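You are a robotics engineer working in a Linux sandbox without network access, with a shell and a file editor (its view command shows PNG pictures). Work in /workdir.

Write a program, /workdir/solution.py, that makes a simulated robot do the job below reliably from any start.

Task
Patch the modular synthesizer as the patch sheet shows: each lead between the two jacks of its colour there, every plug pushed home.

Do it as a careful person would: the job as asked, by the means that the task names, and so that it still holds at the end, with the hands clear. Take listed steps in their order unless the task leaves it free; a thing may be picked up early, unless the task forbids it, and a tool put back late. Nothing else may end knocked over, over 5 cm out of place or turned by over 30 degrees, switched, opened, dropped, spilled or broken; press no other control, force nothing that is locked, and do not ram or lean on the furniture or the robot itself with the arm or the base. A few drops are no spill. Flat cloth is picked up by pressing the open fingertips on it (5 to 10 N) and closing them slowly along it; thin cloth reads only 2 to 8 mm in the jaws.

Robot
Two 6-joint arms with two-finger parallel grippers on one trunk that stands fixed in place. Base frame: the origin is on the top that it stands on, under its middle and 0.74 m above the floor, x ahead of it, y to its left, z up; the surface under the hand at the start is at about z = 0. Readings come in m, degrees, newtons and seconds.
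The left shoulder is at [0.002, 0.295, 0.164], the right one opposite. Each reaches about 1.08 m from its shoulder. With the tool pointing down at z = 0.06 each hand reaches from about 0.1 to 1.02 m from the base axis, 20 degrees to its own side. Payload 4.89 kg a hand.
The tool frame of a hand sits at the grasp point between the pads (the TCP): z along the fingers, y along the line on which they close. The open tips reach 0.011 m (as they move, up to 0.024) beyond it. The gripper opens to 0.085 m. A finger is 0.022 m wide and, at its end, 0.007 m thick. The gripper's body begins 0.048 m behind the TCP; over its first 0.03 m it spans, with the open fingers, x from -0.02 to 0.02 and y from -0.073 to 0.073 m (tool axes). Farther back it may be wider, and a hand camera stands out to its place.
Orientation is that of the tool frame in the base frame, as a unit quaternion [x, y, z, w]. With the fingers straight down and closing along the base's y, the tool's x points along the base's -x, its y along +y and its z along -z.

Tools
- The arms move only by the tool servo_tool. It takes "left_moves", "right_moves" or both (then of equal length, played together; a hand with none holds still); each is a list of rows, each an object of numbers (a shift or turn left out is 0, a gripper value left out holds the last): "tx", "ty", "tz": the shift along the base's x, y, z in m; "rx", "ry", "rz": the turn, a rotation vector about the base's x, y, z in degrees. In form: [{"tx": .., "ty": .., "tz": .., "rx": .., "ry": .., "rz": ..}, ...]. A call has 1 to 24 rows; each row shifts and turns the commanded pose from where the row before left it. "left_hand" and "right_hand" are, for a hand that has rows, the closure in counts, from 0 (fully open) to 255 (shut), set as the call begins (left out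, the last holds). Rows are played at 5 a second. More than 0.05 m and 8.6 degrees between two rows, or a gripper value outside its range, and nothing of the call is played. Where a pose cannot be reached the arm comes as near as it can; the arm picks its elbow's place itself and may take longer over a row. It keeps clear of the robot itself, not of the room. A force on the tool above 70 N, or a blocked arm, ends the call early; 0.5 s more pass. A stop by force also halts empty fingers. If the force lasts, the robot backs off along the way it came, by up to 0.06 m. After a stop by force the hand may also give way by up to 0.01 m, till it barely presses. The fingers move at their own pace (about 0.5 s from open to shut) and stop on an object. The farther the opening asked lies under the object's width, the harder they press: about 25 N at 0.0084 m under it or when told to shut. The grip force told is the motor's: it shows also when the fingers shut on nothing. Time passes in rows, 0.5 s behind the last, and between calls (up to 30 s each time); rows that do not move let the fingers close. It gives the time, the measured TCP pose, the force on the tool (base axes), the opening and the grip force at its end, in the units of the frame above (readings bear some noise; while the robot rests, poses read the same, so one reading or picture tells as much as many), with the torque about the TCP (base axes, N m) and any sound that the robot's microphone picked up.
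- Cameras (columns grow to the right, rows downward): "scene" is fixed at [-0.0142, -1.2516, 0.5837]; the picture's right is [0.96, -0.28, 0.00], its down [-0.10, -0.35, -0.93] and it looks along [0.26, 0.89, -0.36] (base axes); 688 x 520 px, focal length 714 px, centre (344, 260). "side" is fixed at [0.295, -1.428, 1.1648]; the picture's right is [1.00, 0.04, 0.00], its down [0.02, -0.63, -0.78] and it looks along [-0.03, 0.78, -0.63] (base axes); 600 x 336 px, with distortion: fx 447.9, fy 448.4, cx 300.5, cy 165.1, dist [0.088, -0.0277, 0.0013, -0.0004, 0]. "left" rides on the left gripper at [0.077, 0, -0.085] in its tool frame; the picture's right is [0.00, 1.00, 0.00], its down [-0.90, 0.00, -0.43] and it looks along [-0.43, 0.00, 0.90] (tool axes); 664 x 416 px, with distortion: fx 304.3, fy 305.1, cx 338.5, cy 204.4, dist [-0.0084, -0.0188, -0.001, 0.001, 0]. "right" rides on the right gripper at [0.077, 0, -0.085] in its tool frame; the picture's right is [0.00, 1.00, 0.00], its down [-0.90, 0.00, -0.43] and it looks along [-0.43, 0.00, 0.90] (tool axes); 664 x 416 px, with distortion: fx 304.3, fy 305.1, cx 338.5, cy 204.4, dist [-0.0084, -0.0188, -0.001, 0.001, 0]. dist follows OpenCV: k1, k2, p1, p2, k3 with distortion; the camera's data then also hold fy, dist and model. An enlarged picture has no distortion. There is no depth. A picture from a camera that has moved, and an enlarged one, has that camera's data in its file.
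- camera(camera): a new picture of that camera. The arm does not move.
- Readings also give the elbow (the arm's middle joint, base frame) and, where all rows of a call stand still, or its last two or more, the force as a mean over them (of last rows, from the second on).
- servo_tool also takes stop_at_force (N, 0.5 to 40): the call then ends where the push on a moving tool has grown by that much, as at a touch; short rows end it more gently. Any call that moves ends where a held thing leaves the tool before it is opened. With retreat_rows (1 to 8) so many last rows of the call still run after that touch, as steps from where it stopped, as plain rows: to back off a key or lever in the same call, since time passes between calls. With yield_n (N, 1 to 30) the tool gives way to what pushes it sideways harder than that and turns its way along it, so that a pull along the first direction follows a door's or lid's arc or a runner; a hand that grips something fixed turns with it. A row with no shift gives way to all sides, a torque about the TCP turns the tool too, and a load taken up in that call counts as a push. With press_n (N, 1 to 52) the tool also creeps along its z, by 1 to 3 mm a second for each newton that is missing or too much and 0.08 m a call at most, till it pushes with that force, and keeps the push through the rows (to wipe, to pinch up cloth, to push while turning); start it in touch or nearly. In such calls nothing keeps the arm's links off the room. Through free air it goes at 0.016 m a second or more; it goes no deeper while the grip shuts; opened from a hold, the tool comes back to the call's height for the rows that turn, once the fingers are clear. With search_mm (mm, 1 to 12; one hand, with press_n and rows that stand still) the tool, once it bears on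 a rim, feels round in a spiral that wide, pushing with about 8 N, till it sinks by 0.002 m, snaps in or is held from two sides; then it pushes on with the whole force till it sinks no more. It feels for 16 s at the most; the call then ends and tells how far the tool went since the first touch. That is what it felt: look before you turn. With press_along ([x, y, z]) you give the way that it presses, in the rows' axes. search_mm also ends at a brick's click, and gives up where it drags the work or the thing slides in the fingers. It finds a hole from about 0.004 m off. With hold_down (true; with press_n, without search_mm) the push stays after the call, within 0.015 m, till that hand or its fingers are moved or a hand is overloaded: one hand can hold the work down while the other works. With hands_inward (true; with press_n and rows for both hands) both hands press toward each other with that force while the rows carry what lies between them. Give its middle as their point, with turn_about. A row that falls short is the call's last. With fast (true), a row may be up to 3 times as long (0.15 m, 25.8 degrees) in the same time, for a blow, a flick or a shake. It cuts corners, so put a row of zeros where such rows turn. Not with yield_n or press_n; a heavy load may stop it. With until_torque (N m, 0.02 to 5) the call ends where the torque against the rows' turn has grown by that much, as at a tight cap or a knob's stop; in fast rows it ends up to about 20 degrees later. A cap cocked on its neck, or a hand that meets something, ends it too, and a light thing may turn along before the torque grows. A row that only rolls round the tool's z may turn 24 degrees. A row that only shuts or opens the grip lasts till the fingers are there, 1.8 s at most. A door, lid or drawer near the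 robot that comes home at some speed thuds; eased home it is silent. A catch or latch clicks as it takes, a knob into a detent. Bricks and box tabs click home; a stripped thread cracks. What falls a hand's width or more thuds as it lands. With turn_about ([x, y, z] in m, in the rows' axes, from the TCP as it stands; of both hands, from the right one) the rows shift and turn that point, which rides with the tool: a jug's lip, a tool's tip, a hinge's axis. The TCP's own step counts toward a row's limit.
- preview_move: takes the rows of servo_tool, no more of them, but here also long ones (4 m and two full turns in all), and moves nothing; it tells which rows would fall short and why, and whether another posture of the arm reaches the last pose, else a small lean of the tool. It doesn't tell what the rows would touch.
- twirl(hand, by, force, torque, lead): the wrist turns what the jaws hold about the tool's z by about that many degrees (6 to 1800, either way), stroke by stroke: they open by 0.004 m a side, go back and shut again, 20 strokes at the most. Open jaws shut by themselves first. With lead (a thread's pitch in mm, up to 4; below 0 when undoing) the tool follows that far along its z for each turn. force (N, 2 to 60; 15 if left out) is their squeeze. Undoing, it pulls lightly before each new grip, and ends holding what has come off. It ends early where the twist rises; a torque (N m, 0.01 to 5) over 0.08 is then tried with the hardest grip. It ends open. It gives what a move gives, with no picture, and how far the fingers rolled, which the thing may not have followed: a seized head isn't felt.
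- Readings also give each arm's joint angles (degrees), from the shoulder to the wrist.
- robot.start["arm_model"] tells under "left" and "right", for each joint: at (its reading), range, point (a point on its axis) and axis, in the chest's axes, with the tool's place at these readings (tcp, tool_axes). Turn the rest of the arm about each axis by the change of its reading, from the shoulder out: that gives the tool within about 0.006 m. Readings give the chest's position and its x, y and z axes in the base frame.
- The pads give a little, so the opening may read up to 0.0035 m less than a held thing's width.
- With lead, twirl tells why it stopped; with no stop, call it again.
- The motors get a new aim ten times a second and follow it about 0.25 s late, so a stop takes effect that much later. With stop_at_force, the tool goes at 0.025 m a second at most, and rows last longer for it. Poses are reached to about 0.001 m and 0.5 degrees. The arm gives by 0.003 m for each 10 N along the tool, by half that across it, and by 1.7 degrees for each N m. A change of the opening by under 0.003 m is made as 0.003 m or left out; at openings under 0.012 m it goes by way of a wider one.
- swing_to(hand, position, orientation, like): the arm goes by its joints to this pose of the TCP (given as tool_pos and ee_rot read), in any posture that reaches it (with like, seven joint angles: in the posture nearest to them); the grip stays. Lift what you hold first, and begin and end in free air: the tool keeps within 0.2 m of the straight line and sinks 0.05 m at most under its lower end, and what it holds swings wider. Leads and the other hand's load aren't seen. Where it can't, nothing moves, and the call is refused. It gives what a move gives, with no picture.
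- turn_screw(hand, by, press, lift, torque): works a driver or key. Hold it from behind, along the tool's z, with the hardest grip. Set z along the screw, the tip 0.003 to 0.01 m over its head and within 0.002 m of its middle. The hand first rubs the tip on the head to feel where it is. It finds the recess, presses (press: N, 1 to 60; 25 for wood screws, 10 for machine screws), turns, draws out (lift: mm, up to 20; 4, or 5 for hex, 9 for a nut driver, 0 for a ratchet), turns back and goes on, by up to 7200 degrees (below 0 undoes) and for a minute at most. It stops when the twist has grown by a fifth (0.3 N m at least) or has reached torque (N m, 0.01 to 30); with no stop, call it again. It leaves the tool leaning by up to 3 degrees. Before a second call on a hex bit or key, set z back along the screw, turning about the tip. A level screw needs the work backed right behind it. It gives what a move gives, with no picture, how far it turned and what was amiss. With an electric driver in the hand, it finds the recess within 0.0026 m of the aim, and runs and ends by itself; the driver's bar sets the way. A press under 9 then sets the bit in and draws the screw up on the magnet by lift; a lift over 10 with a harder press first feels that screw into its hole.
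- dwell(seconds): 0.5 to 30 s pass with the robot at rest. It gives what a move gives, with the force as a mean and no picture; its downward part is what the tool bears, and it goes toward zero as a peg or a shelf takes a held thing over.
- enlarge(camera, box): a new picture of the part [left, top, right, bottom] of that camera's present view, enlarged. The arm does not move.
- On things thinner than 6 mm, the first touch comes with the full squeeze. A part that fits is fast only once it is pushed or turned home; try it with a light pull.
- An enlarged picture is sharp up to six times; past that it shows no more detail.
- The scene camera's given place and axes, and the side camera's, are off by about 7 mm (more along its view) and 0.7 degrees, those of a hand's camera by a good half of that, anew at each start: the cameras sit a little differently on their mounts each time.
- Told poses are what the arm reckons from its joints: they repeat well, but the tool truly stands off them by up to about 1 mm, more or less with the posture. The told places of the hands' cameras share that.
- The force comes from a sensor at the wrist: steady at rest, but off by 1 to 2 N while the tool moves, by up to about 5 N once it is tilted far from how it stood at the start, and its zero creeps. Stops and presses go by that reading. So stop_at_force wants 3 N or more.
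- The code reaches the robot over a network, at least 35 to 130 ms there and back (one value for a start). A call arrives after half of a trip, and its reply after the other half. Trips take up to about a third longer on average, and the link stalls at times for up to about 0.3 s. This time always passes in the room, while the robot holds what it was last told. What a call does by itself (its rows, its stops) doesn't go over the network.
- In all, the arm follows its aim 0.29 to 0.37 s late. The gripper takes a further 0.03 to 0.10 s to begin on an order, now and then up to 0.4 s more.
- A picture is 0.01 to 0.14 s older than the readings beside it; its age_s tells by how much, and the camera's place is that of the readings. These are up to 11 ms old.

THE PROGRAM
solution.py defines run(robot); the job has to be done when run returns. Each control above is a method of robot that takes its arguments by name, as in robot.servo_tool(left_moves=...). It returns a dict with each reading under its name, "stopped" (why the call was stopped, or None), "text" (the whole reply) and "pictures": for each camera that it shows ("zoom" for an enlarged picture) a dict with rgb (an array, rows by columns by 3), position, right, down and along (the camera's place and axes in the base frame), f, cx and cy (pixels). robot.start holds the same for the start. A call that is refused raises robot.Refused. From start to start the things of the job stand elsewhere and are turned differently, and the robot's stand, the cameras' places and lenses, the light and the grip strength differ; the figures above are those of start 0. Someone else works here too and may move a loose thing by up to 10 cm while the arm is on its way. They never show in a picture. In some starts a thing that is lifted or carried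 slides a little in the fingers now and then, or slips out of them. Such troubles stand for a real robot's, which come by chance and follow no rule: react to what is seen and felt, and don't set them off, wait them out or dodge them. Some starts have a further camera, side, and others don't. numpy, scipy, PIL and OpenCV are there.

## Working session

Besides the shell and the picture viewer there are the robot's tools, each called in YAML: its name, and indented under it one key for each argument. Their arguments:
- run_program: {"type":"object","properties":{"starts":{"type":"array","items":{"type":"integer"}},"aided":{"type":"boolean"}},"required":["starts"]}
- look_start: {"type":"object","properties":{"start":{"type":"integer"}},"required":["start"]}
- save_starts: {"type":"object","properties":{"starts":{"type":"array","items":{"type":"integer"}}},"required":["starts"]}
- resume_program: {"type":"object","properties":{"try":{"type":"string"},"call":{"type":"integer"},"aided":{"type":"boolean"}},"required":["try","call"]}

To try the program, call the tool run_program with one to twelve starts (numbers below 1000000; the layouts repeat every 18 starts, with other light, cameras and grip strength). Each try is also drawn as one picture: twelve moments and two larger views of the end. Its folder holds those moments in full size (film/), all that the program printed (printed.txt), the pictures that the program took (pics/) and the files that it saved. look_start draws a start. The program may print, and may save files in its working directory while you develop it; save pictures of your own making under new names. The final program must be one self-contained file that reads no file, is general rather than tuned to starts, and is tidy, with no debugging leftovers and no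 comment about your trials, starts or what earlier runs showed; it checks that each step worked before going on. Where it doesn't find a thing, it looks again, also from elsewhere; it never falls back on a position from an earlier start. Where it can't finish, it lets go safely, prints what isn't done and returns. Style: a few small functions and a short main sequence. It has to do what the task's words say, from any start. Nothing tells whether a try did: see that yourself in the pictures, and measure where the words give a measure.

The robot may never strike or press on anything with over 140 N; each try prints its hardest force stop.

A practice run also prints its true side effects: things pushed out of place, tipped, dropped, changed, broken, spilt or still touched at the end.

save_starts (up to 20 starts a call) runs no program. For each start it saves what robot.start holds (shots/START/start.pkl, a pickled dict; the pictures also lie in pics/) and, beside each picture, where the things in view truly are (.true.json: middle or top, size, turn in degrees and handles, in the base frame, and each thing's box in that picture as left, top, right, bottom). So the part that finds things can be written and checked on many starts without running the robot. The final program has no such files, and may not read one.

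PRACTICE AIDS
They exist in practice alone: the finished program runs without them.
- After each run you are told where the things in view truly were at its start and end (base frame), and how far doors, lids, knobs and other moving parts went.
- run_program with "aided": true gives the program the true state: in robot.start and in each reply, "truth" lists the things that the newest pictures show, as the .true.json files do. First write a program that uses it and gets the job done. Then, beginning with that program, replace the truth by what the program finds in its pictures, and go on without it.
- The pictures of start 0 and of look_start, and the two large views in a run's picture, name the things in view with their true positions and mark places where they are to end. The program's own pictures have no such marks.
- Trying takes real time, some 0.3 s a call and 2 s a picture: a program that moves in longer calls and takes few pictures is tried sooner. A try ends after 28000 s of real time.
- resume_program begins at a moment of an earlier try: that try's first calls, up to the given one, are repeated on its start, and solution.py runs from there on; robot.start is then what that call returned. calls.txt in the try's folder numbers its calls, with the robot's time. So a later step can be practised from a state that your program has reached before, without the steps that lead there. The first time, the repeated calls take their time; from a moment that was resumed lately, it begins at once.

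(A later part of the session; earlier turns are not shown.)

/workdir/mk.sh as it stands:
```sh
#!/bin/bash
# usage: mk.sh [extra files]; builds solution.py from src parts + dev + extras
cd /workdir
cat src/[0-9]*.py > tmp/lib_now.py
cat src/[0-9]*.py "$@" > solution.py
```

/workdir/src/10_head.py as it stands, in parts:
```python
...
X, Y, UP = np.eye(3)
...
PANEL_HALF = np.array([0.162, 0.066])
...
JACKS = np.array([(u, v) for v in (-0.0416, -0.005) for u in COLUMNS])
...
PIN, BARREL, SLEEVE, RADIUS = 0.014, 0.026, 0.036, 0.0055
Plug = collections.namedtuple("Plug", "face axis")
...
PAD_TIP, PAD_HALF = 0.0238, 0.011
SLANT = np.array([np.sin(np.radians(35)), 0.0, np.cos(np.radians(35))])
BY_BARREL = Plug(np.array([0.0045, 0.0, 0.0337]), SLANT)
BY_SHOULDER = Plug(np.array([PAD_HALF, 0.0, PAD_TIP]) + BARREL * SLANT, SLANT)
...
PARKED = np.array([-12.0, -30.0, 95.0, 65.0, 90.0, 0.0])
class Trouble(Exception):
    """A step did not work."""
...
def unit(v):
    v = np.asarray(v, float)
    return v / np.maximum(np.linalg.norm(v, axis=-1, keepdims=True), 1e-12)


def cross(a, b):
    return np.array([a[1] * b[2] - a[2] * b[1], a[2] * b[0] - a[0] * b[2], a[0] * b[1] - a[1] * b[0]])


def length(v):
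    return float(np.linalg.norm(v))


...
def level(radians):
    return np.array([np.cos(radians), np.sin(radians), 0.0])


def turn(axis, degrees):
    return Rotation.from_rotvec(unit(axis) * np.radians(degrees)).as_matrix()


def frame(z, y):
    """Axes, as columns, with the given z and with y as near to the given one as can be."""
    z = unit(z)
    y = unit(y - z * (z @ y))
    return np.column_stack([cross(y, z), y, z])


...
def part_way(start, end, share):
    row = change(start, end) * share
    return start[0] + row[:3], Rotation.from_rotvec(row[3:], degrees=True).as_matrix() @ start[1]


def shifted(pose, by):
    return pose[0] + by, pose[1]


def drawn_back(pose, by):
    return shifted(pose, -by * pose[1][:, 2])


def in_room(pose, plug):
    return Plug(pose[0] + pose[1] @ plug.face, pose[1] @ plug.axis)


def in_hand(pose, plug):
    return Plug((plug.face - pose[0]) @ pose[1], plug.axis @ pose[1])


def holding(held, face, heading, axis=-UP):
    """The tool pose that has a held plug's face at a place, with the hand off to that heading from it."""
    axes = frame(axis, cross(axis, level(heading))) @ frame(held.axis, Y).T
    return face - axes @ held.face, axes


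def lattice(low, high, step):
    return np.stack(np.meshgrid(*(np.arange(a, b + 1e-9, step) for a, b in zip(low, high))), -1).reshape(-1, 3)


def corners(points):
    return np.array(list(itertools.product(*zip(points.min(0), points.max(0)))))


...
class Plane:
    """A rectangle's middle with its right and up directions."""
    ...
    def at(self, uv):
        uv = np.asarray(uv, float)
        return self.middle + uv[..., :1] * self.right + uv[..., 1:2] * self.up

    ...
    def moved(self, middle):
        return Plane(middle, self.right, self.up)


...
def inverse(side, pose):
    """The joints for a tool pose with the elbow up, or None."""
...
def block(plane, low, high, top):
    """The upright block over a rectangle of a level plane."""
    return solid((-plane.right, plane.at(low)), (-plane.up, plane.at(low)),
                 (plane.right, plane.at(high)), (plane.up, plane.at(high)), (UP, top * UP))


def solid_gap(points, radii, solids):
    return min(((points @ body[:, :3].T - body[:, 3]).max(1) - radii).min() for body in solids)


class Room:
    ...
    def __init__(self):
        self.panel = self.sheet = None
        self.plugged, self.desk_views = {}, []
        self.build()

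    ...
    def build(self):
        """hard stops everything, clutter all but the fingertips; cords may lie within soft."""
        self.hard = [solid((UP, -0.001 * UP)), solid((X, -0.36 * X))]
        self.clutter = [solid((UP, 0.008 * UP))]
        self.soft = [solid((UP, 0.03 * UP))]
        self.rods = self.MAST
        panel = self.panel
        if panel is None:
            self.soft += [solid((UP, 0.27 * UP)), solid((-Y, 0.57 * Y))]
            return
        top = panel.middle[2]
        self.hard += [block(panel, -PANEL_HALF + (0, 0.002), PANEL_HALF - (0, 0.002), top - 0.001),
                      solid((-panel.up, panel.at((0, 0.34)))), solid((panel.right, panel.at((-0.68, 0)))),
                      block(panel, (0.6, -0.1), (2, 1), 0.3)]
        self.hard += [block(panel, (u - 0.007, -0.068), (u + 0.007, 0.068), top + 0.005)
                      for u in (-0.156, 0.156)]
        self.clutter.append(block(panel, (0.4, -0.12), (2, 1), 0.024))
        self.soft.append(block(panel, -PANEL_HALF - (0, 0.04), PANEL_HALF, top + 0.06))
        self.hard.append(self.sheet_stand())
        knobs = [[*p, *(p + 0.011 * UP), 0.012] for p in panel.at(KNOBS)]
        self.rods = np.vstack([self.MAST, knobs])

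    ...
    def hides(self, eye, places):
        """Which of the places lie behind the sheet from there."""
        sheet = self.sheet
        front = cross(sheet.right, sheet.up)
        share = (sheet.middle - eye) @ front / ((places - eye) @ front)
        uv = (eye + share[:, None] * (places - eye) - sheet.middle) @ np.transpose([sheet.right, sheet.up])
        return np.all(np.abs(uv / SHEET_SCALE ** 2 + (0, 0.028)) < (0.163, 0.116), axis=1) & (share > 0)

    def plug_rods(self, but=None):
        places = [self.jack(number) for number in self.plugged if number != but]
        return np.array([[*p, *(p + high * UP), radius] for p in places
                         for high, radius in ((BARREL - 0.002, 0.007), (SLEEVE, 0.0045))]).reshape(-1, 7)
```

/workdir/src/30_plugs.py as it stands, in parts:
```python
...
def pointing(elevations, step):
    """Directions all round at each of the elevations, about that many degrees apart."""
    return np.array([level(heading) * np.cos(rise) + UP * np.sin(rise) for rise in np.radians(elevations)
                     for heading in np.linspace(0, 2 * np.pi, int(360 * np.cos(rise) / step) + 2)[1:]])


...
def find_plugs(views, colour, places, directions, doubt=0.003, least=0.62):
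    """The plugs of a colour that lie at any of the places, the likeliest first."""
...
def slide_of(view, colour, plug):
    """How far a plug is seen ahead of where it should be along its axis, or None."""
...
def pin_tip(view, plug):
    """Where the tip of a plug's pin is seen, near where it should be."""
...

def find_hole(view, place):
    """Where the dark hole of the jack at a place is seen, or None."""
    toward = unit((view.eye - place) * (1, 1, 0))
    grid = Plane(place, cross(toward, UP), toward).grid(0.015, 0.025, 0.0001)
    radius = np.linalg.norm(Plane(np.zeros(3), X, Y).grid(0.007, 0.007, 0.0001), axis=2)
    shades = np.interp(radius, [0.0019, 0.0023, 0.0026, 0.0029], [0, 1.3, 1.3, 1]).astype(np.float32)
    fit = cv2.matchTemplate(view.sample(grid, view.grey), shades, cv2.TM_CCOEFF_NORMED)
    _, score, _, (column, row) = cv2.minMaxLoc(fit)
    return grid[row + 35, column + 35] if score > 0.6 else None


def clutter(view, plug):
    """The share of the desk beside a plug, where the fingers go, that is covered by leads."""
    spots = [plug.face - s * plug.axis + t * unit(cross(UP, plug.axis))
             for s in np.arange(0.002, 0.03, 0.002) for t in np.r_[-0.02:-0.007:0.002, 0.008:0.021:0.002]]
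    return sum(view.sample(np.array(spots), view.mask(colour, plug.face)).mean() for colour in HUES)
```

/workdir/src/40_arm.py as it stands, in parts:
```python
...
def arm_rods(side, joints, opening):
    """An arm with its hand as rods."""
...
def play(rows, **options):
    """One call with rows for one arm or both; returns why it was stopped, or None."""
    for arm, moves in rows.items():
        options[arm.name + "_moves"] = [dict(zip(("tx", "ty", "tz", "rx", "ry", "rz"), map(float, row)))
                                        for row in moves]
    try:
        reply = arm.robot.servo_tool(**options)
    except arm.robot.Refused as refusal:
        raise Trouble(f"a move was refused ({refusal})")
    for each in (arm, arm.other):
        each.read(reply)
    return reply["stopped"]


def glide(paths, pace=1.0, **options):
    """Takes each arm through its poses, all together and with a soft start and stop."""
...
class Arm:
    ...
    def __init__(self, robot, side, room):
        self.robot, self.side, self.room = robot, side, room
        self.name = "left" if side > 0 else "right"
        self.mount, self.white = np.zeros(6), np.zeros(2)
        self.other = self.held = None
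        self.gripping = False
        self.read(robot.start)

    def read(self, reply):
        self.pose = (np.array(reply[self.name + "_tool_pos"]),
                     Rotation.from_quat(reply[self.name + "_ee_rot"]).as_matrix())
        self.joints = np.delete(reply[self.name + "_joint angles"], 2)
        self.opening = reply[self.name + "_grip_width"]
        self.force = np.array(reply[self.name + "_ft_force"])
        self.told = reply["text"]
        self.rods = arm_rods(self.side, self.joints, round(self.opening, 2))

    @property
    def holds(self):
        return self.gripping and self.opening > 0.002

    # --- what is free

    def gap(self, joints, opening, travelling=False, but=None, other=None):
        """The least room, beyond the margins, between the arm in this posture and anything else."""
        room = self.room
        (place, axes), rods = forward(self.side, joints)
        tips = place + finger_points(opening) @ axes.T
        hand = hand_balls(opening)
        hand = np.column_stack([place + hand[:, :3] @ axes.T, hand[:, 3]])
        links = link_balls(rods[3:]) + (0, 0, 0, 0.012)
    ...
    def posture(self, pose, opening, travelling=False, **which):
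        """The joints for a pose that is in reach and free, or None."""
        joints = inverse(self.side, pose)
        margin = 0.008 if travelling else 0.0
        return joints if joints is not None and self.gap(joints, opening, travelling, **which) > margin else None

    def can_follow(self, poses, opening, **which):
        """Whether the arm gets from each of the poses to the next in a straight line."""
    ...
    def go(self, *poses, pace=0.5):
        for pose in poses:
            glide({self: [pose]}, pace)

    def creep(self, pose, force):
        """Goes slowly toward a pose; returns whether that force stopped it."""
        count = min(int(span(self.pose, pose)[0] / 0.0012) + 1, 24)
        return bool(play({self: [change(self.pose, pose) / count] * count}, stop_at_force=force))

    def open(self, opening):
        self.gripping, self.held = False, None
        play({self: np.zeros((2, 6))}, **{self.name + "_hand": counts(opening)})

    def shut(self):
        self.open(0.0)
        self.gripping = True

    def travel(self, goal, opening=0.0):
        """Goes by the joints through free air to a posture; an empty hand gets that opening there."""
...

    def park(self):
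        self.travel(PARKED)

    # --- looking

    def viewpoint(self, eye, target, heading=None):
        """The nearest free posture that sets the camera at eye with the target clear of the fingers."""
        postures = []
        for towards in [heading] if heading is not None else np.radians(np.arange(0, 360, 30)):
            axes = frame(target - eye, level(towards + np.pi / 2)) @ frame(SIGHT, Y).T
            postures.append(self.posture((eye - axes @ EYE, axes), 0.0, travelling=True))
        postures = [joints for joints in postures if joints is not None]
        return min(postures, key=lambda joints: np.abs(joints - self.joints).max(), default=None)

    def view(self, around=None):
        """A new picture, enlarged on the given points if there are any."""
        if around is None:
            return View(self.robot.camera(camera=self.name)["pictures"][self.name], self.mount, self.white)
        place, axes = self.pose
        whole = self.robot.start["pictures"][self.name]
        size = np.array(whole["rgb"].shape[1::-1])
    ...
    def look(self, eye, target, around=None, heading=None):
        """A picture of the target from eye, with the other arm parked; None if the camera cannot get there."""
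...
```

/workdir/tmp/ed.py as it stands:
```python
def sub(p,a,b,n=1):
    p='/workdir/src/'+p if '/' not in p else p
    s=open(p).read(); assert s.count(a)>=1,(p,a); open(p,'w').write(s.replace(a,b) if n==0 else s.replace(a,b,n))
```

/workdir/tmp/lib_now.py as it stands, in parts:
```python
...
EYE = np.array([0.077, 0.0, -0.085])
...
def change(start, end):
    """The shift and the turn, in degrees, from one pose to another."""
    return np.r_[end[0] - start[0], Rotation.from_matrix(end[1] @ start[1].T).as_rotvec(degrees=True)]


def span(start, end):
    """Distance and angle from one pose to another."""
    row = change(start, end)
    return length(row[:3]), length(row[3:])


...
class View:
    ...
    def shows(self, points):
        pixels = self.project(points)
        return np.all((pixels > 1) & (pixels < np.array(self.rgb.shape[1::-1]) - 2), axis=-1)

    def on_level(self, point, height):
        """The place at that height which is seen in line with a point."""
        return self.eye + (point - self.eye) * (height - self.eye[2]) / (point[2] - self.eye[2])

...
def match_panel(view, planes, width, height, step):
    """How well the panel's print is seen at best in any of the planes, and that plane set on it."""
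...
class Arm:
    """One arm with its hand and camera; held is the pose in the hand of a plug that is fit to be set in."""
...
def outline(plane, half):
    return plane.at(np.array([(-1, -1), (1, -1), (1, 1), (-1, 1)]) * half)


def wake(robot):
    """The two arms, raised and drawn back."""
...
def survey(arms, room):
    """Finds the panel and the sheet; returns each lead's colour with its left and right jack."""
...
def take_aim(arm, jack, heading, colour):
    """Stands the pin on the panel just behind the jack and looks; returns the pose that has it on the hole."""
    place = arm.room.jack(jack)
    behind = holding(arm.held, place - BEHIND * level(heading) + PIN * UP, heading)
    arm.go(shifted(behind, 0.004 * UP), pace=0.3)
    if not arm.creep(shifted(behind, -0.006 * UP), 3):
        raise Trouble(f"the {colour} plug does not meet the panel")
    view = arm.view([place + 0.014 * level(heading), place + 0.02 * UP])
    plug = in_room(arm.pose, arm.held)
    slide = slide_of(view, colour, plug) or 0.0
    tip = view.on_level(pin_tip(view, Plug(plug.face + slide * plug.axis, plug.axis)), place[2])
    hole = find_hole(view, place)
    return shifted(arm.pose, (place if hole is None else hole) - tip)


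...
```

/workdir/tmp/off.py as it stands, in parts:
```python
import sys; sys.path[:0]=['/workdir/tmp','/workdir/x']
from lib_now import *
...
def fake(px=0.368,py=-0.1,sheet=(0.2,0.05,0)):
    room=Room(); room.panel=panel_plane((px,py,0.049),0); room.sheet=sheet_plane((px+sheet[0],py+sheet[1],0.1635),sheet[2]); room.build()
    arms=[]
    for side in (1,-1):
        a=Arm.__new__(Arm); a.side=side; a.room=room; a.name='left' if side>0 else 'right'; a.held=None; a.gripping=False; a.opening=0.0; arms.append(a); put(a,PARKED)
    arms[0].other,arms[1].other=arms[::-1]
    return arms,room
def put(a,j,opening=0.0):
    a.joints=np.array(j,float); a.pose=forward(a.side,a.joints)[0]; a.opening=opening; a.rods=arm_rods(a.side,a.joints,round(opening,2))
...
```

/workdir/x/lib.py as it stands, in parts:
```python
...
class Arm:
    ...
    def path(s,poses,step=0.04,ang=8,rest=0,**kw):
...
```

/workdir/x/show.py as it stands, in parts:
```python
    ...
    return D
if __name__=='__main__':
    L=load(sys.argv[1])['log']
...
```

```bash
cd /workdir; cp -r src src_bak3; cat tmp/off.py; cat > tmp/e1.py <<'E'
import sys; sys.path.insert(0,'/workdir/tmp')
from ed import sub
sub('10_head.py','''        self.panel = self.sheet = None
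        self.plugged, self.desk_views = {}, []
''','''        self.panel = self.sheet = None
        self.plugged, self.home, self.desk_views = {}, set(), []
''')
sub('10_head.py','''        self.soft.append(block(panel, -PANEL_HALF - (0, 0.04), PANEL_HALF, top + 0.06))
''','''        ahead, high = (0.1, 0.105) if self.plugged else (0.04, 0.06)
        self.soft.append(block(panel, -PANEL_HALF - (0, ahead), PANEL_HALF + (0, ahead - 0.04), top + high))
''')
sub('10_head.py','''    def plug_rods(self''','''    def note(self, jack, colour):
        """Notes the plug that stands in a jack; None for no plug."""
        self.home.discard(jack)
        self.plugged = {number: plug for number, plug in {**self.plugged, jack: colour}.items() if plug}
        self.build()

    def plug_rods(self''')
sub('40_arm.py','''    for each in (arm, arm.other):
        each.read(reply)
''','''    for each in (arm, arm.other):
        each.read(reply)
    arm.sounds += [line for line in reply["text"].splitlines() if line.startswith("heard")]
''')
sub('40_arm.py','''        self.told = reply["text"]
''','')
sub('40_arm.py','''        self.gripping = False
        self.read(robot.start)''','''        self.gripping, self.sounds = False, []
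        self.read(robot.start)''')
sub('40_arm.py','''    # --- what is free
''','''    def heard(self, sound):
        """Whether there was such a sound while this arm moved, since it was last asked."""
        count = len(self.sounds)
        self.sounds = [line for line in self.sounds if sound not in line]
        return len(self.sounds) < count

    # --- what is free
''')
sub('40_arm.py','''        self.rods = arm_rods(self.side, self.joints, round(self.opening, 2))
''','''        self.rods = arm_rods(self.side, self.joints, round(self.opening, 2))
        if not self.holds:
            self.gripping, self.held = False, None
''')
sub('40_arm.py','''    def shut(self):
        self.open(0.0)
        self.gripping = True
''','''    def grip(self):
        self.open(0.0)
        self.gripping = True
''')
sub('40_arm.py','''    def park(self):
        self.travel(PARKED)
''','''    def park(self):
        self.travel(PARKED)

    def lift(self, height):
        """Goes straight up, as near to that height as the arm can."""
        for rise in np.arange(height - self.pose[0][2], 0.005, -0.02):
            if self.can_follow([shifted(self.pose, min(rise, 0.04) * UP), shifted(self.pose, rise * UP)], 0.012):
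                return self.go(shifted(self.pose, rise * UP), pace=0.7)

    def leave(self):
        """Draws the open hand back along its fingers, so that a cord that lies on them slides off, and parks."""
        if self.pose[0][2] < 0.3:
            if self.opening < 0.015:
                self.open(0.018)
            clear = (back for back in (0.22, 0.18, 0.14, 0.1, 0.06)
                     if self.can_follow([drawn_back(self.pose, 0.04), drawn_back(self.pose, back)], 0.018))
            self.go(drawn_back(self.pose, next(clear, 0.04)), pace=0.3)
            self.lift(0.34)
        self.park()
''')
E
python tmp/e1.py
cat > src/60_work.py <<'E'


# ---------------------------------------------------------------- a lead from the desk

def desk_views(arms, room):
    """Pictures of one part of the desk after another, each with its arm and the places that it shows."""
    yield from list(room.desk_views)
    room.desk_views.clear()
    parts = [(0.17, 0.24), (0.44, 0.28), (0.17, -0.22), (0.44, -0.26), (0.2, 0.0), (0.3, 0.5), (0.3, -0.45)]
    for x_off, (x, u) in itertools.product((0.0, 0.07), parts):
        target = np.array([x + x_off, room.panel.middle[1] - u, RADIUS])
        places = lattice(target - (0.17, 0.22, 0), target + (0.17, 0.22, 0), 0.0015)
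        for arm in sorted(arms, key=lambda arm: -arm.side * target[1]):
            view = arm.look((0.6 * target[0] + 0.12, target[1], 0.42), target, corners(places), 0.0)
            if view:
                room.desk_views.append((view, arm, places[~room.hides(view.eye, places)]))
                yield room.desk_views[-1]
                break


def rough_places(arms, room, colour):
    """Places that look like a plug of this colour, each with the arm that saw it."""
    for view, arm, places in desk_views(arms, room):
        for plug in find_plugs([view], colour, places, pointing([0], 10), 0.0002, 0.5)[:3]:
            yield plug.face - BARREL / 2 * plug.axis, arm


def lying_plugs(arm, colour, near):
    """The plugs of this colour around a place, seen from three sides.

    The freest comes first; of two, the one that will leave the cord's bend away from this hand.
    """
    places = lattice((*(near[:2] - 0.06), 0.0055), (*(near[:2] + 0.06), 0.095), 0.0025)
    views = []
    for heading in np.radians([180, 60, -60, 120, -120, 0, 150, -150]):
        view = len(views) < 3 and arm.look(near + 0.08 * level(heading) + 0.29 * UP, near,
                                           corners(places[places[:, 2] < 0.04]))
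        views += [view] if view else []
    plugs = find_plugs(views, colour, places, pointing([-45, -30, -15, 0, 15, 30, 45], 12)) if len(views) > 1 else []
    return sorted(plugs, key=lambda plug: (round(min(clutter(view, plug) for view in views) / 0.04),
                                           arm.side * sum(cross(plug.axis, p.face - plug.face)[2] for p in plugs)))


def from_above(plug, lean, way):
    """Poses that lead down to a lying plug and end across its barrel, just above what it lies on."""
    closing = unit(cross(plug.axis, UP))
    axes = frame(turn(closing, lean) @ cross(plug.axis, closing), way * closing)
    lowest = max((np.array([-PAD_HALF, 0, PAD_TIP]), np.array([PAD_HALF, 0, PAD_TIP])),
                 key=lambda corner: -(axes @ corner)[2]) if lean else PAD_TIP * UP
    grasp = plug.face - 0.015 * plug.axis - (0.0035 + 0.00004 * abs(lean)) * UP - axes @ lowest, axes
    return [shifted(drawn_back(grasp, 0.04), 0.14 * UP), drawn_back(grasp, 0.04), grasp]


def plan_pick(arms, plugs):
    """An arm, a plug, poses and an opening that will do, if possible with the cord away from the camera."""
    for way, lean, plug, opening in itertools.product((1, -1), (0, 15, -15, 30, -30), plugs, (0.024, 0.018)):
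        poses = from_above(plug, lean, way)
        for arm in sorted(arms, key=lambda arm: -arm.side * plug.face[1]):
            if arm.can_follow(poses + [shifted(poses[-1], 0.2 * UP)], opening, other=arm_rods(-arm.side, PARKED, 0.0)):
                return arm, plug, poses, opening
    return None


def still_there(arm, colour, plug):
    """Whether the plug is seen where it lay, or else is hidden from here."""
    middle = plug.face - BARREL / 2 * plug.axis
    places = lattice(middle - (0.012, 0.012, 0), middle + (0.012, 0.012, 0), 0.001)
    view = arm.view(corners(places) * 2.5 - 1.5 * middle)
    again = find_plugs([view], colour, places, plug.axis[None], np.array([0.003, 0.003, 0.0001]), 0.5)
    sight = np.linspace(view.eye, [plug.face + 0.004 * UP, middle + 0.004 * UP], 40).reshape(-1, 3)
    return solid_gap(sight, 0.005, arm.room.hard) < 0 or any(length(p.face - plug.face) < 0.006 for p in again)


def pick_up(arms, room, colour):
    """Finds the lead and lifts it by one of its plugs."""
    plans = (plan_pick(arms, lying_plugs(arm, colour, near)) for near, arm in rough_places(arms, room, colour))
    plan = next(filter(None, plans), None)
    if plan is None:
        raise Trouble(f"no {colour} plug is seen where it can be taken")
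    arm, plug, (above, near, grasp), opening = plan
    arm.other.park()
    arm.travel(inverse(arm.side, above), opening)
    arm.go(near, pace=0.7)
    if not still_there(arm, colour, plug):
        raise Trouble(f"the {colour} plug no longer lies where it did")
    arm.go(drawn_back(grasp, 0.014))
    arm.creep(grasp, 7)
    arm.grip()
    if not 0.006 < arm.opening < 0.0135:
        arm.open(opening)
        raise Trouble(f"the {colour} plug was not caught")


# ---------------------------------------------------------------- from hand to hand

HIGH, HANG, LOW = 0.44, 0.225, 0.16


def outward(arm, degrees=50):
    """The heading toward the arm's own side, that many degrees round from straight ahead."""
    return np.radians(degrees) * arm.side


def station(room, height):
    """Where leads are handed over: between the arms, in front of the synthesizer."""
    return np.array([np.clip(room.panel.middle[0] - 0.1, 0.2, 0.25), 0.0, height])


def station_pose(arm, height, aside):
    return holding(arm.held or BY_BARREL, station(arm.room, height) + aside * arm.side * Y, outward(arm))


def check_hold(arm, colour, least=-0.005, most=0.008):
    """Sees how far the plug has slid between the fingers; returns whether it can be set in as it is."""
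    held, arm.held = arm.held, None
    if held and 0.009 < arm.opening < 0.013:
        plug = in_room(arm.pose, held)
        slide = slide_of(arm.view([plug.face + 0.018 * plug.axis, plug.face - 0.03 * plug.axis]), colour, plug)
        if slide is not None and least < (held.face - BY_BARREL.face) @ SLANT + slide < most:
            arm.held = Plug(held.face + slide * held.axis, held.axis)
    return arm.held is not None


def hanging_plug(arm, colour, near, reach, distance, turns):
    """The plug that hangs within reach of a place, seen from that distance and those sides; or None."""
    places = lattice(near - reach, near + reach + (0, 0, 0.02), 0.003)
    opening, views = min(2 * reach, 0.08), []
    for degrees in turns:
        heading = outward(arm, degrees)
        joints = arm.posture(holding(BY_BARREL, near + distance * level(heading), heading), opening, True)
        if joints is not None and len(views) < 2:
            arm.travel(joints, opening)
            views.append(arm.view([near - (reach + 0.005) * UP, near + (reach + 0.035) * UP]))
    plugs = find_plugs(views, colour, places, pointing([-90, -80, -68, -55], 12)) if len(views) == 2 else []
    return plugs[0] if plugs else None


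def find_hanging(arm, colour):
    for rise in (0.0, -0.04, 0.06, 0.0):
        near = station(arm.room, HIGH - HANG + rise) - 0.01 * X
        plug = hanging_plug(arm, colour, near, 0.09, 0.13, (30, 65, 45, 80, 15))
        if plug:
            return plug
    raise Trouble(f"the {colour} plug is not seen hanging")


def catch(arm, colour, plug, degrees):
    """Closes the hand on a hanging plug, coming from that side; returns whether it sits well."""
    heading = outward(arm, degrees)
    if arm.posture(holding(BY_BARREL, plug.face, heading, plug.axis), 0.04) is None:
        return False
    plug = hanging_plug(arm, colour, plug.face, 0.02, 0.05, degrees + np.array([22, -20, 10, -35, 0, 35]))
    grasp = plug and holding(BY_BARREL, plug.face, heading, plug.axis)
    if not plug or not arm.can_follow([arm.pose, shifted(grasp, 0.04 * level(heading)), grasp], 0.04):
        return False
    arm.go(shifted(grasp, 0.04 * level(heading)), grasp, pace=0.4)
    taken = in_hand(arm.pose, plug)
    arm.grip()
    arm.held = Plug(taken.face * (1, 0, 1), unit(taken.axis * (1, 0, 1)))
    if not check_hold(arm, colour, -0.002, 0.003):
        arm.open(0.04)
        arm.go(shifted(grasp, 0.06 * level(heading)), pace=0.3)
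    return arm.holds


def both_free(paths):
    """Whether the two arms can go through their poses together."""
    legs = {arm: list(zip([arm.pose] + poses, poses)) for arm, poses in paths.items()}
    for leg, share in itertools.product(range(min(map(len, legs.values()))), np.linspace(1, 0.1, 10)):
        joints = {arm: inverse(arm.side, part_way(*legs[arm][leg], share)) for arm in paths}
        if any(posture is None for posture in joints.values()) or any(
                arm.gap(joints[arm], 0.012, other=arm_rods(-arm.side, joints[arm.other], 0.012)) < 0 for arm in paths):
            return False
    return True


def pass_on(giver):
    """Lets the plug in this hand hang from the other hand."""
    keeper, middle = giver.other, HIGH - HANG / 2
    paths = {keeper: [station_pose(keeper, middle, 0.06), station_pose(keeper, HIGH, 0.04)],
             giver: [station_pose(giver, middle, 0.06), station_pose(giver, HIGH - 0.2, 0.04)]}
    if not both_free(paths):
        raise Trouble("the two arms have no free way")
    glide(paths, 0.6)
    giver.open(0.04)
    giver.go(shifted(giver.pose, 0.12 * level(outward(giver))))


def hand_over(arms, colour):
    """Lets a plug hang that is not yet held pin down, and takes it so."""
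    if all(arm.holds for arm in arms):
        for arm in arms:
            arm.lift(LOW + 0.03)
        pass_on(next(arm for arm in arms if not arm.held))
    holder = next(arm for arm in arms if arm.holds)
    holder.lift(HIGH + 0.01)
    holder.travel(holder.posture(station_pose(holder, HIGH, 0.04), 0.012))
    if not any(catch(holder.other, colour, find_hanging(holder.other, colour), degrees) for degrees in (50, 5, 95, 70)):
        raise Trouble(f"the hanging {colour} plug was not caught well")
    check_hold(holder, colour)


# ---------------------------------------------------------------- into the jacks

HOVER, BEHIND = 0.11, 0.007


def has_room(arm, jack, heading, held, **which):
    """Whether the hand can set a plug into this jack from that heading, push it home and leave."""
    place = arm.room.jack(jack)
    hover, set_in = (holding(held, place + rise * UP, heading) for rise in (HOVER, 0.003))
    behind = holding(held, place - BEHIND * level(heading) + PIN * UP, heading)
    over, home = (holding(BY_SHOULDER, place + rise * UP, heading) for rise in (0.007, 0.0))
    return (arm.can_follow([set_in, behind, hover], 0.011, but=jack, **which)
            and arm.can_follow([set_in, over, home, drawn_back(home, 0.06)], 0.018, but=jack, **which))


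def headings(arm, jack, held=BY_BARREL, **which):
    """The headings that leave the hand room at this jack, the best first."""
    tried = (outward(arm, degrees) for degrees in (135, 150, 120, 165, 105, 180, 90, 195, 75, 210, 60, 225, 45))
    return (heading for heading in tried if has_room(arm, jack, heading, held, **which))


def can_serve(arm, jack):
    return next(headings(arm, jack, other=arm_rods(-arm.side, PARKED, 0.0)), None) is not None


def waiting_poses(arm, jack):
    """Where a hand may hold one plug of a lead while the other hand works at this jack."""
    place = np.r_[arm.room.jack(jack)[:2], LOW]
    for degrees, aside, ahead in itertools.product((75, 50, 100, 125, 30), (0.13, 0.16, 0.09), (0.09, 0.11, 0.05)):
        pose = holding(arm.held or BY_BARREL, place - ahead * X + aside * arm.side * Y, outward(arm, degrees))
        joints = inverse(arm.side, pose)
        if joints is not None:
            yield pose, arm_rods(arm.side, joints, 0.012)


def approach(first, jack):
    """Takes one hand over its jack, and the other along to where it can wait."""
    second, place = first.other, first.room.jack(jack)
    for arm in (first, second):
        arm.lift(LOW + 0.03)
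    for heading in headings(first, jack, first.held, other=arm_rods(second.side, PARKED, 0.0)):
        for wait, rods in waiting_poses(second, jack):
            paths = {first: [station_pose(first, LOW + 0.04, 0.07), holding(first.held, place + HOVER * UP, heading)],
                     second: [station_pose(second, LOW + 0.04, 0.07), wait]}
            if both_free(paths) and has_room(first, jack, heading, first.held, other=rods):
                return glide(paths, 0.6)
    raise Trouble(f"the hands have no room at jack {jack}")


def take_aim(arm, jack, heading, colour):
    """Stands the pin on the panel just behind the jack and looks; returns the pose that has it on the hole."""
    place = arm.room.jack(jack)
    behind = holding(arm.held, place - BEHIND * level(heading) + PIN * UP, heading)
    arm.go(shifted(behind, 0.005 * UP), pace=0.3)
    if not arm.creep(shifted(behind, -0.006 * UP), 3):
        return None
    view = arm.view([place + 0.014 * level(heading), place + 0.02 * UP])
    plug = in_room(arm.pose, arm.held)
    slide = slide_of(view, colour, plug) or 0.0
    tip = view.on_level(pin_tip(view, Plug(plug.face + slide * plug.axis, plug.axis)), place[2])
    hole = find_hole(view, place)
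    return shifted(arm.pose, BEHIND * level(heading) if hole is None else hole - tip)


def sink(arm, top):
    """Pushes the pin down for as long as it goes in; returns how far the tool is below that height."""
    for _ in range(4):
        arm.creep(shifted(arm.pose, (top - 0.011 - arm.pose[0][2]) * UP), 8)
        depth = top - arm.pose[0][2]
        if not 0.0014 < depth < 0.0075:
            break
    return depth


def feel_in(arm, aim, heading):
    """Tries the pin at the aim and around it; returns whether it went in."""
    for along, across in ((0, 0), (1.3, 0), (-1.3, 0), (0, 1), (0, -1), (2.6, 0), (-2.6, 0)):
        over = shifted(aim, (along * level(heading) + across * level(heading + np.pi / 2) + 2 * UP) / 1000)
        arm.go(shifted(arm.pose, (over[0] - arm.pose[0])[2] * UP), over, pace=0.2)
        if sink(arm, aim[0][2]) > 0.005:
            return True
    return False


def push_home(arm, jack, place, heading):
    """Pushes the plug that stands between the fingers down by its shoulder till it snaps in, and leaves it."""
    home = holding(BY_SHOULDER, place, heading)
    arm.open(0.018)
    for rise in (0.0075, 0.0105):
        over = shifted(home, rise * UP)
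        arm.go(shifted(arm.pose, (over[0] - arm.pose[0])[2] * UP), over, pace=0.2)
        arm.open(0.0)
        if 0.004 < arm.opening < 0.0095:
            arm.creep(shifted(home, -0.016 * UP), 26)
        arm.open(0.018)
        if arm.heard("snap"):
            arm.room.home.add(jack)
            break
    arm.leave()


def plug_in(arm, jack, colour):
    """Sets the held plug into a jack, if need be from more than one side, and pushes it home."""
    place, tried = arm.room.jack(jack), []
    arm.heard("snap")
    for heading in headings(arm, jack, arm.held):
        hover = holding(arm.held, place + HOVER * UP, heading)
        arm.lift(hover[0][2])
        if len(tried) > 1 or any(abs(heading - last) < 0.4 for last in tried) or not arm.can_follow([arm.pose, hover], 0.011):
            continue
        tried.append(heading)
        arm.go(hover)
        if not check_hold(arm, colour):
            break
        aim = take_aim(arm, jack, heading, colour)
        if aim and feel_in(arm, aim, heading):
            arm.room.note(jack, colour)
            aside = level(heading + np.pi / 2)
            return push_home(arm, jack, place + aside * ((in_room(arm.pose, arm.held).face - place) @ aside), heading)
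    arm.held = None
    raise Trouble(f"the {colour} plug did not go into jack {jack}")


def reach_plug(arms, jack):
    """Sets the open fingers of a free hand on both sides of a standing plug; returns the arm and its heading."""
    place = arms[0].room.jack(jack)
    for arm in sorted((arm for arm in arms if not arm.holds), key=lambda arm: -arm.side * place[1]):
        other = arm.other
        other.lift(LOW + 0.03)
        waits = waiting_poses(other, jack) if other.holds else [(None, arm_rods(other.side, PARKED, 0.0))]
        for wait, rods in waits:
            for heading in headings(arm, jack, other=rods) if not wait or other.can_follow([other.pose, wait], 0.012) else ():
                grasp = holding(BY_BARREL, place + 0.003 * UP, heading)
                poses = [shifted(drawn_back(grasp, 0.05), 0.1 * UP), drawn_back(grasp, 0.05), grasp]
                if arm.can_follow(poses, 0.018, but=jack, other=rods):
                    other.go(wait) if wait else other.park()
                    arm.travel(inverse(arm.side, poses[0]), 0.018)
                    arm.go(poses[1], pace=0.3)
                    arm.creep(grasp, 8)
                    return arm, heading
    raise Trouble(f"no hand has room at the plug in jack {jack}")


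def unplug(arms, room, jack):
    """Pulls a plug out again, to begin anew with its lead."""
    arm, _ = reach_plug(arms, jack)
    colour = room.plugged[jack]
    arm.grip()
    if not 0.009 < arm.opening < 0.013:
        arm.open(0.018)
        raise Trouble(f"the plug in jack {jack} was not caught")
    arm.creep(shifted(arm.pose, 0.02 * UP), 25)
    if not arm.holds:
        raise Trouble(f"the plug in jack {jack} did not come out")
    room.note(jack, None)
    arm.held = BY_BARREL
    check_hold(arm, colour)


def push_again(arms, room, jack):
    arm, heading = reach_plug(arms, jack)
    arm.heard("snap")
    push_home(arm, jack, room.jack(jack), heading)


# ---------------------------------------------------------------- the whole job

def panel_views(arms, room):
    """Two pictures of the jacks from each arm, each with the panel as it is seen there."""
    target = room.panel.at((0, -0.022))
    for arm in arms:
        eyes = ((-0.16, -0.16, 0.19), (0, -0.18, 0.2), (-0.07, -0.16, 0.23), (-0.2, -0.09, 0.21), (0.04, -0.12, 0.25),
                (0, -0.1, 0.28))
        views = (arm.look(room.panel.at((u * arm.side, v)) + high * UP, target,
                          outline(room.panel.moved(target), (0.15, 0.04))) for u, v, high in eyes)
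        for view in itertools.islice(filter(None, views), 2):
            score, seen = match_panel(view, [room.panel], 0.315, 0.14, 0.001)
            yield view, seen if score > 0.35 else room.panel


def examine(arms, room):
    """Sees which plugs are home, which stand proud, and which are out of their jacks."""
    views = list(panel_views(arms, room))
    for jack, colour in room.plugged.items():
        slides = [slide_of(view, colour, Plug(seen.at(JACKS[jack]), -UP)) for view, seen in views]
        rises = [-slide for slide in slides if slide is not None and slide < 0.003]
        holes = sum(find_hole(view, seen.at(JACKS[jack]), 0.0015) is not None for view, seen in views)
        if holes > len(rises):
            room.note(jack, None)
        elif rises:
            (room.home.add if min(rises) < 0.0022 else room.home.discard)(jack)


def turns(arms, jacks):
    """Each arm with its jack, in the order of work: the front row first."""
    return sorted(zip(arms, jacks), key=lambda pair: pair[1])


def next_step(arms, room, colour, jacks):
    """Does what brings a lead one step nearer to being patched, whatever its state."""
    standing = [jack for jack in jacks if jack in room.plugged]
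    ready = [arm for arm in arms if arm.held]
    if len(standing) == 2:
        for jack in set(jacks) - room.home:
            push_again(arms, room, jack)
    elif standing and ready:
        plug_in(ready[0], sum(jacks) - standing[0], colour)
    elif standing:
        unplug(arms, room, standing[0])
    elif len(ready) == 2:
        approach(*turns(arms, jacks)[0])
        plug_in(*turns(arms, jacks)[0], colour)
    elif any(arm.holds for arm in arms):
        hand_over(arms, colour)
    else:
        pick_up(arms, room, colour)
    doubt = all(jack in room.plugged for jack in jacks) and not room.home.issuperset(jacks)
    if not any(arm.holds for arm in arms) and (any([arm.heard("pop") for arm in arms]) or doubt or ALWAYS):
        examine(arms, room)


def lay_down(arm):
    """Lowers the held lead onto the desk at the arm's own side, and lets go of it."""
    arm.lift(HIGH + 0.01)
    for x, y, degrees in itertools.product((0.2, 0.3, 0.14), (0.26, 0.33), (90, 45, 135)):
        place = np.array([x, arm.room.panel.middle[1] + y * arm.side, 0.0])
        above, low = (holding(BY_BARREL, place + by, outward(arm, degrees)) for by in (0.4 * UP, 0.022 * UP + 0.1 * X))
        if arm.can_follow([above, low, drawn_back(low, 0.06)], 0.024):
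            arm.travel(inverse(arm.side, above))
            arm.go(shifted(low, 0.02 * UP))
            arm.creep(low, 5)
            return arm.open(0.024)
    raise Trouble("there is no free place on the desk")


def attempt(step, *arguments):
    """Does a step; returns whether it worked, and tells what went wrong if not."""
    try:
        step(*arguments)
    except Trouble as trouble:
        print(f"Trouble: {trouble}.")
        return False
    return True


def clear_hands(arms, room, jacks):
    """Lets go of a lead safely and parks the arms."""
    for arm in sorted(arms, key=lambda arm: arm.holds):
        if arm.holds and not arm.other.holds and not any(jack in room.plugged for jack in jacks):
            attempt(lay_down, arm)
        if arm.holds:
            attempt(arm.open, 0.024)
        attempt(arm.leave)


def patch_lead(arms, room, colour, jacks):
    """Works at one lead until it is patched or too much has gone wrong."""
    troubles = 0
    for _ in range(20):
        if room.home.issuperset(jacks) or troubles > 3:
            break
        if not attempt(next_step, arms, room, colour, jacks):
            troubles += 1
            for arm in arms:
                if not arm.holds:
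                    attempt(arm.leave)
    clear_hands(arms, room, jacks)


def good_order(arms, room, patch):
    """The leads in an order that leaves the hands room at every jack, from right to left if that will do."""
    colours = sorted(patch, key=lambda colour: -JACKS[patch[colour][0], 0])
    before = room.plugged

    @functools.lru_cache(maxsize=None)
    def order_after(done):
        if len(done) == len(colours):
            return []
        for colour in (colour for colour in colours if colour not in done):
            room.plugged, fits = {jack: other for other in done for jack in patch[other]}, True
            for arm, jack in turns(arms, patch[colour]):
                fits = fits and can_serve(arm, jack)
                room.plugged[jack] = colour
            rest = order_after(done | {colour}) if fits else None
            if rest is not None:
                return [colour] + rest
        return None

    order = order_after(frozenset()) or colours
    room.plugged = before
    return order
E
python - <<'E'
import sys; sys.path.insert(0,'/workdir/tmp')
from ed import sub
sub('30_plugs.py','''def find_hole(view, place):
    """Where the dark hole of the jack at a place is seen, or None."""
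    toward = unit((view.eye - place) * (1, 1, 0))
    grid = Plane(place, cross(toward, UP), toward).grid(0.015, 0.025, 0.0001)
''','''def find_hole(view, place, reach):
    """Where the dark hole of the jack at a place is seen, or None; it may be twice as far off along the view."""
    toward = unit((view.eye - place) * (1, 1, 0))
    grid = Plane(place, cross(toward, UP), toward).grid(0.007 + 2 * reach, 0.007 + 4.5 * reach, 0.0001)
''')
sub('60_work.py','hole = find_hole(view, place)','hole = find_hole(view, place, 0.004)')
E
```

```text
import sys; sys.path[:0]=['/workdir/tmp','/workdir/x']
from lib_now import *
import lib_now as M
np.set_printoptions(precision=4, suppress=True, linewidth=220)
def fake(px=0.368,py=-0.1,sheet=(0.2,0.05,0)):
    room=Room(); room.panel=panel_plane((px,py,0.049),0); room.sheet=sheet_plane((px+sheet[0],py+sheet[1],0.1635),sheet[2]); room.build()
    arms=[]
    for side in (1,-1):
        a=Arm.__new__(Arm); a.side=side; a.room=room; a.name='left' if side>0 else 'right'; a.held=None; a.gripping=False; a.opening=0.0; arms.append(a); put(a,PARKED)
    arms[0].other,arms[1].other=arms[::-1]
    return arms,room
def put(a,j,opening=0.0):
    a.joints=np.array(j,float); a.pose=forward(a.side,a.joints)[0]; a.opening=opening; a.rods=arm_rods(a.side,a.joints,round(opening,2))
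def parts(self,joints,opening,travelling=False):
    room = self.room
    (place, axes), rods = forward(self.side, joints)
    tips = place + finger_points(opening) @ axes.T
    hand = hand_balls(opening)
    hand = np.column_stack([place + hand[:, :3] @ axes.T, hand[:, 3]])
    links = link_balls(rods[3:]) + (0, 0, 0, 0.012)
    balls = np.vstack([hand, links])
    solids = room.hard + (room.soft if travelling else [])
    fixed = np.vstack([room.rods, room.plug_rods()])
    robot = np.vstack([self.other.rods, room.MAST, rods[:2]])
    g=rod_gaps(balls[:, :3], robot)-balls[:,3:]
    return dict(tipsolid=solid_gap(tips, 0, solids), ballsolid=solid_gap(balls[:, :3], balls[:, 3], solids + room.clutter),
               tipfixed=rod_gaps(tips, fixed).min(), tiprobot=rod_gaps(tips[::7], robot).min() - 0.02,
               handfixed=(rod_gaps(hand[:, :3], fixed).min(1) - hand[:, 3]).min(),
               ballrobot=g.min() - 0.015,
               handself=(rod_gaps(hand[:, :3], rods[2:5]).min(1) - hand[:, 3]).min() - 0.01,
               linkself=(rod_gaps(links[:, :3], rods[2:3]).min(1) - links[:, 3]).reshape(7, -1)[:, 3:].min())
def worst(a,j,o,t=False):
    if j is None: return None
    p=parts(a,j,o,t); k=min(p,key=p.get); return k,round(float(p[k]),4)
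```

```bash
cd /workdir; cat > src/70_run.py <<'E'


def run(robot):
    arms, room = wake(robot)
    try:
        patch = survey(arms, room)
    except Trouble as trouble:
        return print(f"Nothing is patched: {trouble}.")
    left = good_order(arms, room, patch)
    for _ in range(3):
        for colour in left:
            patch_lead(arms, room, colour, patch[colour])
        attempt(examine, arms, room)
        left = [colour for colour in good_order(arms, room, patch) if not room.home.issuperset(patch[colour])]
        if not left:
            break
    clear_hands(arms, room, [])
    print(f"Not patched: {', '.join(left)}." if left else "All leads are patched.")
E
cat > tmp/dry.py <<'E'
"""kinematic dry run of the whole logic"""
import sys,inspect,time,pickle,glob,json; sys.path.insert(0,'/workdir/tmp')
from off import *
M.ALWAYS=False
PATCH={'red':[0,12],'yellow':[1,16],'orange':[6,19],'purple':[15,7],'blue':[2,14],'green':[4,18]}
T=[0]; NOTES=[]
def caller(k=2): return [f.function for f in inspect.stack(0)[k:k+4]]
def play(rows,**o):
    for arm,moves in rows.items():
        p=arm.pose
        for r in moves:
            p=(p[0]+r[:3],Rotation.from_rotvec(r[3:],degrees=True).as_matrix()@p[1])
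        j=inverse(arm.side,p)
        if j is None: raise Trouble('unreachable in '+str(caller()))
        op=arm.opening
        if arm.name+'_hand' in o:
            c=o[arm.name+'_hand']; op=(253-c)/2850 if c<255 else (0.0109 if 'grip' in caller() else 0.007 if 'push_home' in caller() else 0)
        put(arm,j,op); arm.pose=p
        T[0]+=len(moves)*0.2+0.5
M.play=play
def creep(self,pose,force):
    c=caller()
    if 'take_aim' in c: pose=shifted(pose,0.006*UP)
    if 'sink' in c: pose=shifted(pose,0.002*UP)
    if 'push_home' in c: pose=shifted(pose,0.016*UP); self.sounds.append('heard: snap')
    play({self:[change(self.pose,pose)]}); return True
Arm.creep=creep
class V:
    def __init__(s,arm): s.eye=arm.pose[0]+arm.pose[1]@EYE
    def on_level(s,p,h): return np.r_[p[:2],h]
Arm.view=lambda self,around=None: V(self)
M.slide_of=lambda v,c,p:0.0
M.pin_tip=lambda v,p:p.face+PIN*p.axis
M.find_hole=lambda v,p,r:p if r>0.002 else None
M.clutter=lambda v,p:0
M.still_there=lambda *a:True
M.match_panel=lambda v,pl,*a:(1,pl[0])
ROOM=[None]; LYING={}
def find_plugs(views,colour,places,directions,*a):
    c=caller()
    if 'hanging_plug' in c:
        h=next(a for a in ROOM[0] if a.holds)
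        return [Plug(station(h.room,0.222)+(0.0,0,0),unit([0.2,0,-1]))] if h.held else [Plug(station(h.room,0.18)+(-0.03,-0.01*h.side,0),-UP)]
    return [p for p in LYING[colour] if np.all(p.face[:2]>places.min(0)[:2]) and np.all(p.face[:2]<places.max(0)[:2])]
M.find_plugs=find_plugs
def setup(px,py):
    arms,room=fake(px,py); ROOM[0]=arms
    for a in arms: a.sounds=[]
    for i,c in enumerate(PATCH):
        s=1 if c in('red','orange') else -1
        LYING[c]=[Plug(np.array([0.2+0.04*i+d,py+s*0.25,0.0055]),unit([-0.3,-s,0])) for d in (0,0.04)]
    return arms,room
lv=Arm.leave
def leave(self):
    p=self.pose; g=self.go; first=[]
    self.go=lambda *a,**k:(first.append(a[-1]),g(*a,**k))
    lv(self); del self.go
    if first and 'push_home' in caller(): NOTES.append(f"{span(p,first[0])[0]:.2f}^{first[-1][0][2]:.2f}")
Arm.leave=leave
ph=M.push_home
def push(arm,jack,place,h): NOTES.append(f"{jack}@{round(np.degrees(h)*arm.side)}"); ph(arm,jack,place,h)
M.push_home=push
if __name__=='__main__':
  for px in (0.268,0.318,0.368):
    for py in (-0.1,-0.05,0.05):
        t=time.time(); T[0]=0; NOTES.clear()
        arms,room=setup(px,py)
        order=good_order(arms,room,PATCH); print(px,py,order,round(time.time()-t))
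        for c in order: patch_lead(arms,room,c,PATCH[c])
        print('  ',*NOTES); print('   home',len(room.home),'views',len(list(panel_views(arms,room))),'T',round(T[0]),'cpu',round(time.time()-t))
        bad=[]
        for j in list(room.plugged):
            for a in arms: put(a,PARKED)
            try: reach_plug(arms,j)
            except Trouble as e: bad.append((j,str(e)[:22]))
        print('   unreachable',bad,flush=True)
E
./mk.sh; time python tmp/dry.py
```

```text
0.268 -0.1 ['orange', 'purple', 'green', 'blue', 'yellow', 'red'] 0
Trouble: the hanging orange plug was not caught well.
Trouble: the hanging orange plug was not caught well.
Trouble: the hanging orange plug was not caught well.
Trouble: the hanging orange plug was not caught well.
Trouble: the left arm finds no free way.
Trouble: the left arm finds no free way.
   7@60 0.22^0.34 15@135 4@135 18@75 0.22^0.34 2@135 0.06^0.18 14@90 0.22^0.34 1@90 0.22^0.34 16@90 0.18^0.34 0@75 0.22^0.34 12@135 0.22^0.34
   home 10 views 4 T 1041 cpu 23
   unreachable []
0.268 -0.05 ['orange', 'purple', 'green', 'blue', 'yellow', 'red'] 0
   6@135 0.18^0.28 19@75 0.22^0.34 7@180 0.22^0.34 15@135 0.14^0.30 4@135 0.10^0.24 18@90 0.14^0.34 2@135 0.06^0.18 14@105 0.14^0.34 1@150 0.06^0.16 16@90 0.22^0.34 0@75 0.22^0.34 12@135 0.22^0.34
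   home 12 views 4 T 965 cpu 17
   unreachable [(0, 'the left arm finds no ')]
0.268 0.05 ['orange', 'purple', 'green', 'blue', 'yellow', 'red'] 0
Trouble: no red plug is seen where it can be taken.
Trouble: no red plug is seen where it can be taken.
Trouble: no red plug is seen where it can be taken.
Trouble: no red plug is seen where it can be taken.
   6@135 0.18^0.30 19@90 0.22^0.34 7@135 0.22^0.34 15@135 0.18^0.34 4@150 0.14^0.24 18@105 0.14^0.22 2@180 0.22^0.34 14@105 0.22^0.34 1@75 0.22^0.34 16@135 0.22^0.34
   home 10 views 4 T 1456 cpu 49
   unreachable []
0.318 -0.1 ['orange', 'purple', 'green', 'blue', 'yellow', 'red'] 0
Trouble: the left arm finds no free way.
Trouble: the left arm finds no free way.
Trouble: the left arm finds no free way.
Trouble: the left arm finds no free way.
Trouble: the left arm finds no free way.
Trouble: the left arm finds no free way.
Trouble: the left arm finds no free way.
Trouble: the left arm finds no free way.
Trouble: the left arm finds no free way.
Trouble: the left arm finds no free way.
Trouble: the left arm finds no free way.
Trouble: the left arm finds no free way.
Trouble: the left arm finds no free way.
Trouble: the left arm finds no free way.
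Trouble: the left arm finds no free way.
Trouble: the left arm finds no free way.
Trouble: the left arm finds no free way.
Trouble: the left arm finds no free way.
Trouble: the left arm finds no free way.
Trouble: the left arm finds no free way.
Trouble: the left arm finds no free way.
Trouble: the left arm finds no free way.
Trouble: the left arm finds no free way.
Trouble: the left arm finds no free way.
Trouble: the left arm finds no free way.
Trouble: the left arm finds no free way.
Trouble: the left arm finds no free way.
Trouble: the left arm finds no free way.
Trouble: the left arm finds no free way.
Trouble: the left arm finds no free way.
Trouble: the left arm finds no free way.
Trouble: the left arm finds no free way.
Trouble: the left arm finds no free way.
Trouble: the left arm finds no free way.
Trouble: the left arm finds no free way.
Trouble: the left arm finds no free way.
Trouble: the left arm finds no free way.
Trouble: the left arm finds no free way.
Trouble: the left arm finds no free way.
   6@135 19@90 0.22^0.34 0@105 0.18^0.34 12@135 0.22^0.34
   home 4 views 4 T 335 cpu 13
   unreachable [(0, 'the left arm finds no ')]
0.318 -0.05 ['orange', 'purple', 'green', 'blue', 'yellow', 'red'] 0
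   6@135 0.18^0.34 19@90 0.22^0.34 7@180 0.22^0.34 15@135 0.18^0.30 4@135 0.14^0.24 18@90 0.22^0.34 2@135 0.10^0.20 14@105 0.22^0.34 1@135 0.06^0.20 16@150 0.18^0.34 0@150 0.06^0.18 12@135 0.22^0.34
   home 12 views 4 T 972 cpu 9
   unreachable []
0.318 0.05 ['orange', 'purple', 'green', 'blue', 'yellow', 'red'] 0
Trouble: no red plug is seen where it can be taken.
Trouble: no red plug is seen where it can be taken.
Trouble: no red plug is seen where it can be taken.
Trouble: no red plug is seen where it can be taken.
   6@135 0.22^0.34 19@135 0.10^0.34 7@135 0.22^0.34 15@135 0.18^0.34 4@135 0.14^0.24 18@105 0.22^0.34 2@180 0.22^0.34 14@105 0.22^0.34 1@180 0.18^0.26 16@135 0.22^0.34
   home 10 views 4 T 1467 cpu 52
   unreachable []
0.368 -0.1 ['orange', 'purple', 'green', 'blue', 'yellow', 'red'] 0
Trouble: the left arm finds no free way.
   6@135 19@105 0.22^0.34 7@90 0.22^0.34 15@135 0.22^0.28 4@135 0.14^0.28 18@105 0.22^0.34 2@135 0.10^0.22 14@105 0.22^0.34 1@135 0.10^0.18 16@165 0.22^0.34 0@135 0.06^0.20 12@135 0.22^0.34
   home 12 views 4 T 967 cpu 10
   unreachable []
0.368 -0.05 ['orange', 'purple', 'green', 'blue', 'yellow', 'red'] 0
   6@135 0.22^0.34 19@105 0.22^0.34 7@165 0.22^0.34 15@135 0.22^0.34 4@135 0.18^0.26 18@105 0.22^0.34 2@135 0.14^0.26 14@105 0.22^0.34 1@135 0.18^0.26 16@135 0.14^0.34 0@135 0.14^0.22 12@135 0.22^0.34
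   home 12 views 4 T 973 cpu 9
   unreachable []
0.368 0.05 ['orange', 'purple', 'green', 'blue', 'yellow', 'red'] 0
Trouble: no red plug is seen where it can be taken.
Trouble: no red plug is seen where it can be taken.
Trouble: no red plug is seen where it can be taken.
Trouble: no red plug is seen where it can be taken.
   6@135 0.22^0.34 19@135 0.18^0.25 7@135 0.22^0.34 15@135 0.22^0.34 4@135 0.14^0.34 18@105 0.22^0.34 2@165 0.18^0.34 14@105 0.22^0.34 1@105 0.18^0.34 16@135 0.22^0.34
   home 10 views 4 T 1453 cpu 42
   unreachable []
real	4m7.204s
user	4m2.562s
sys	0m0.558s
```

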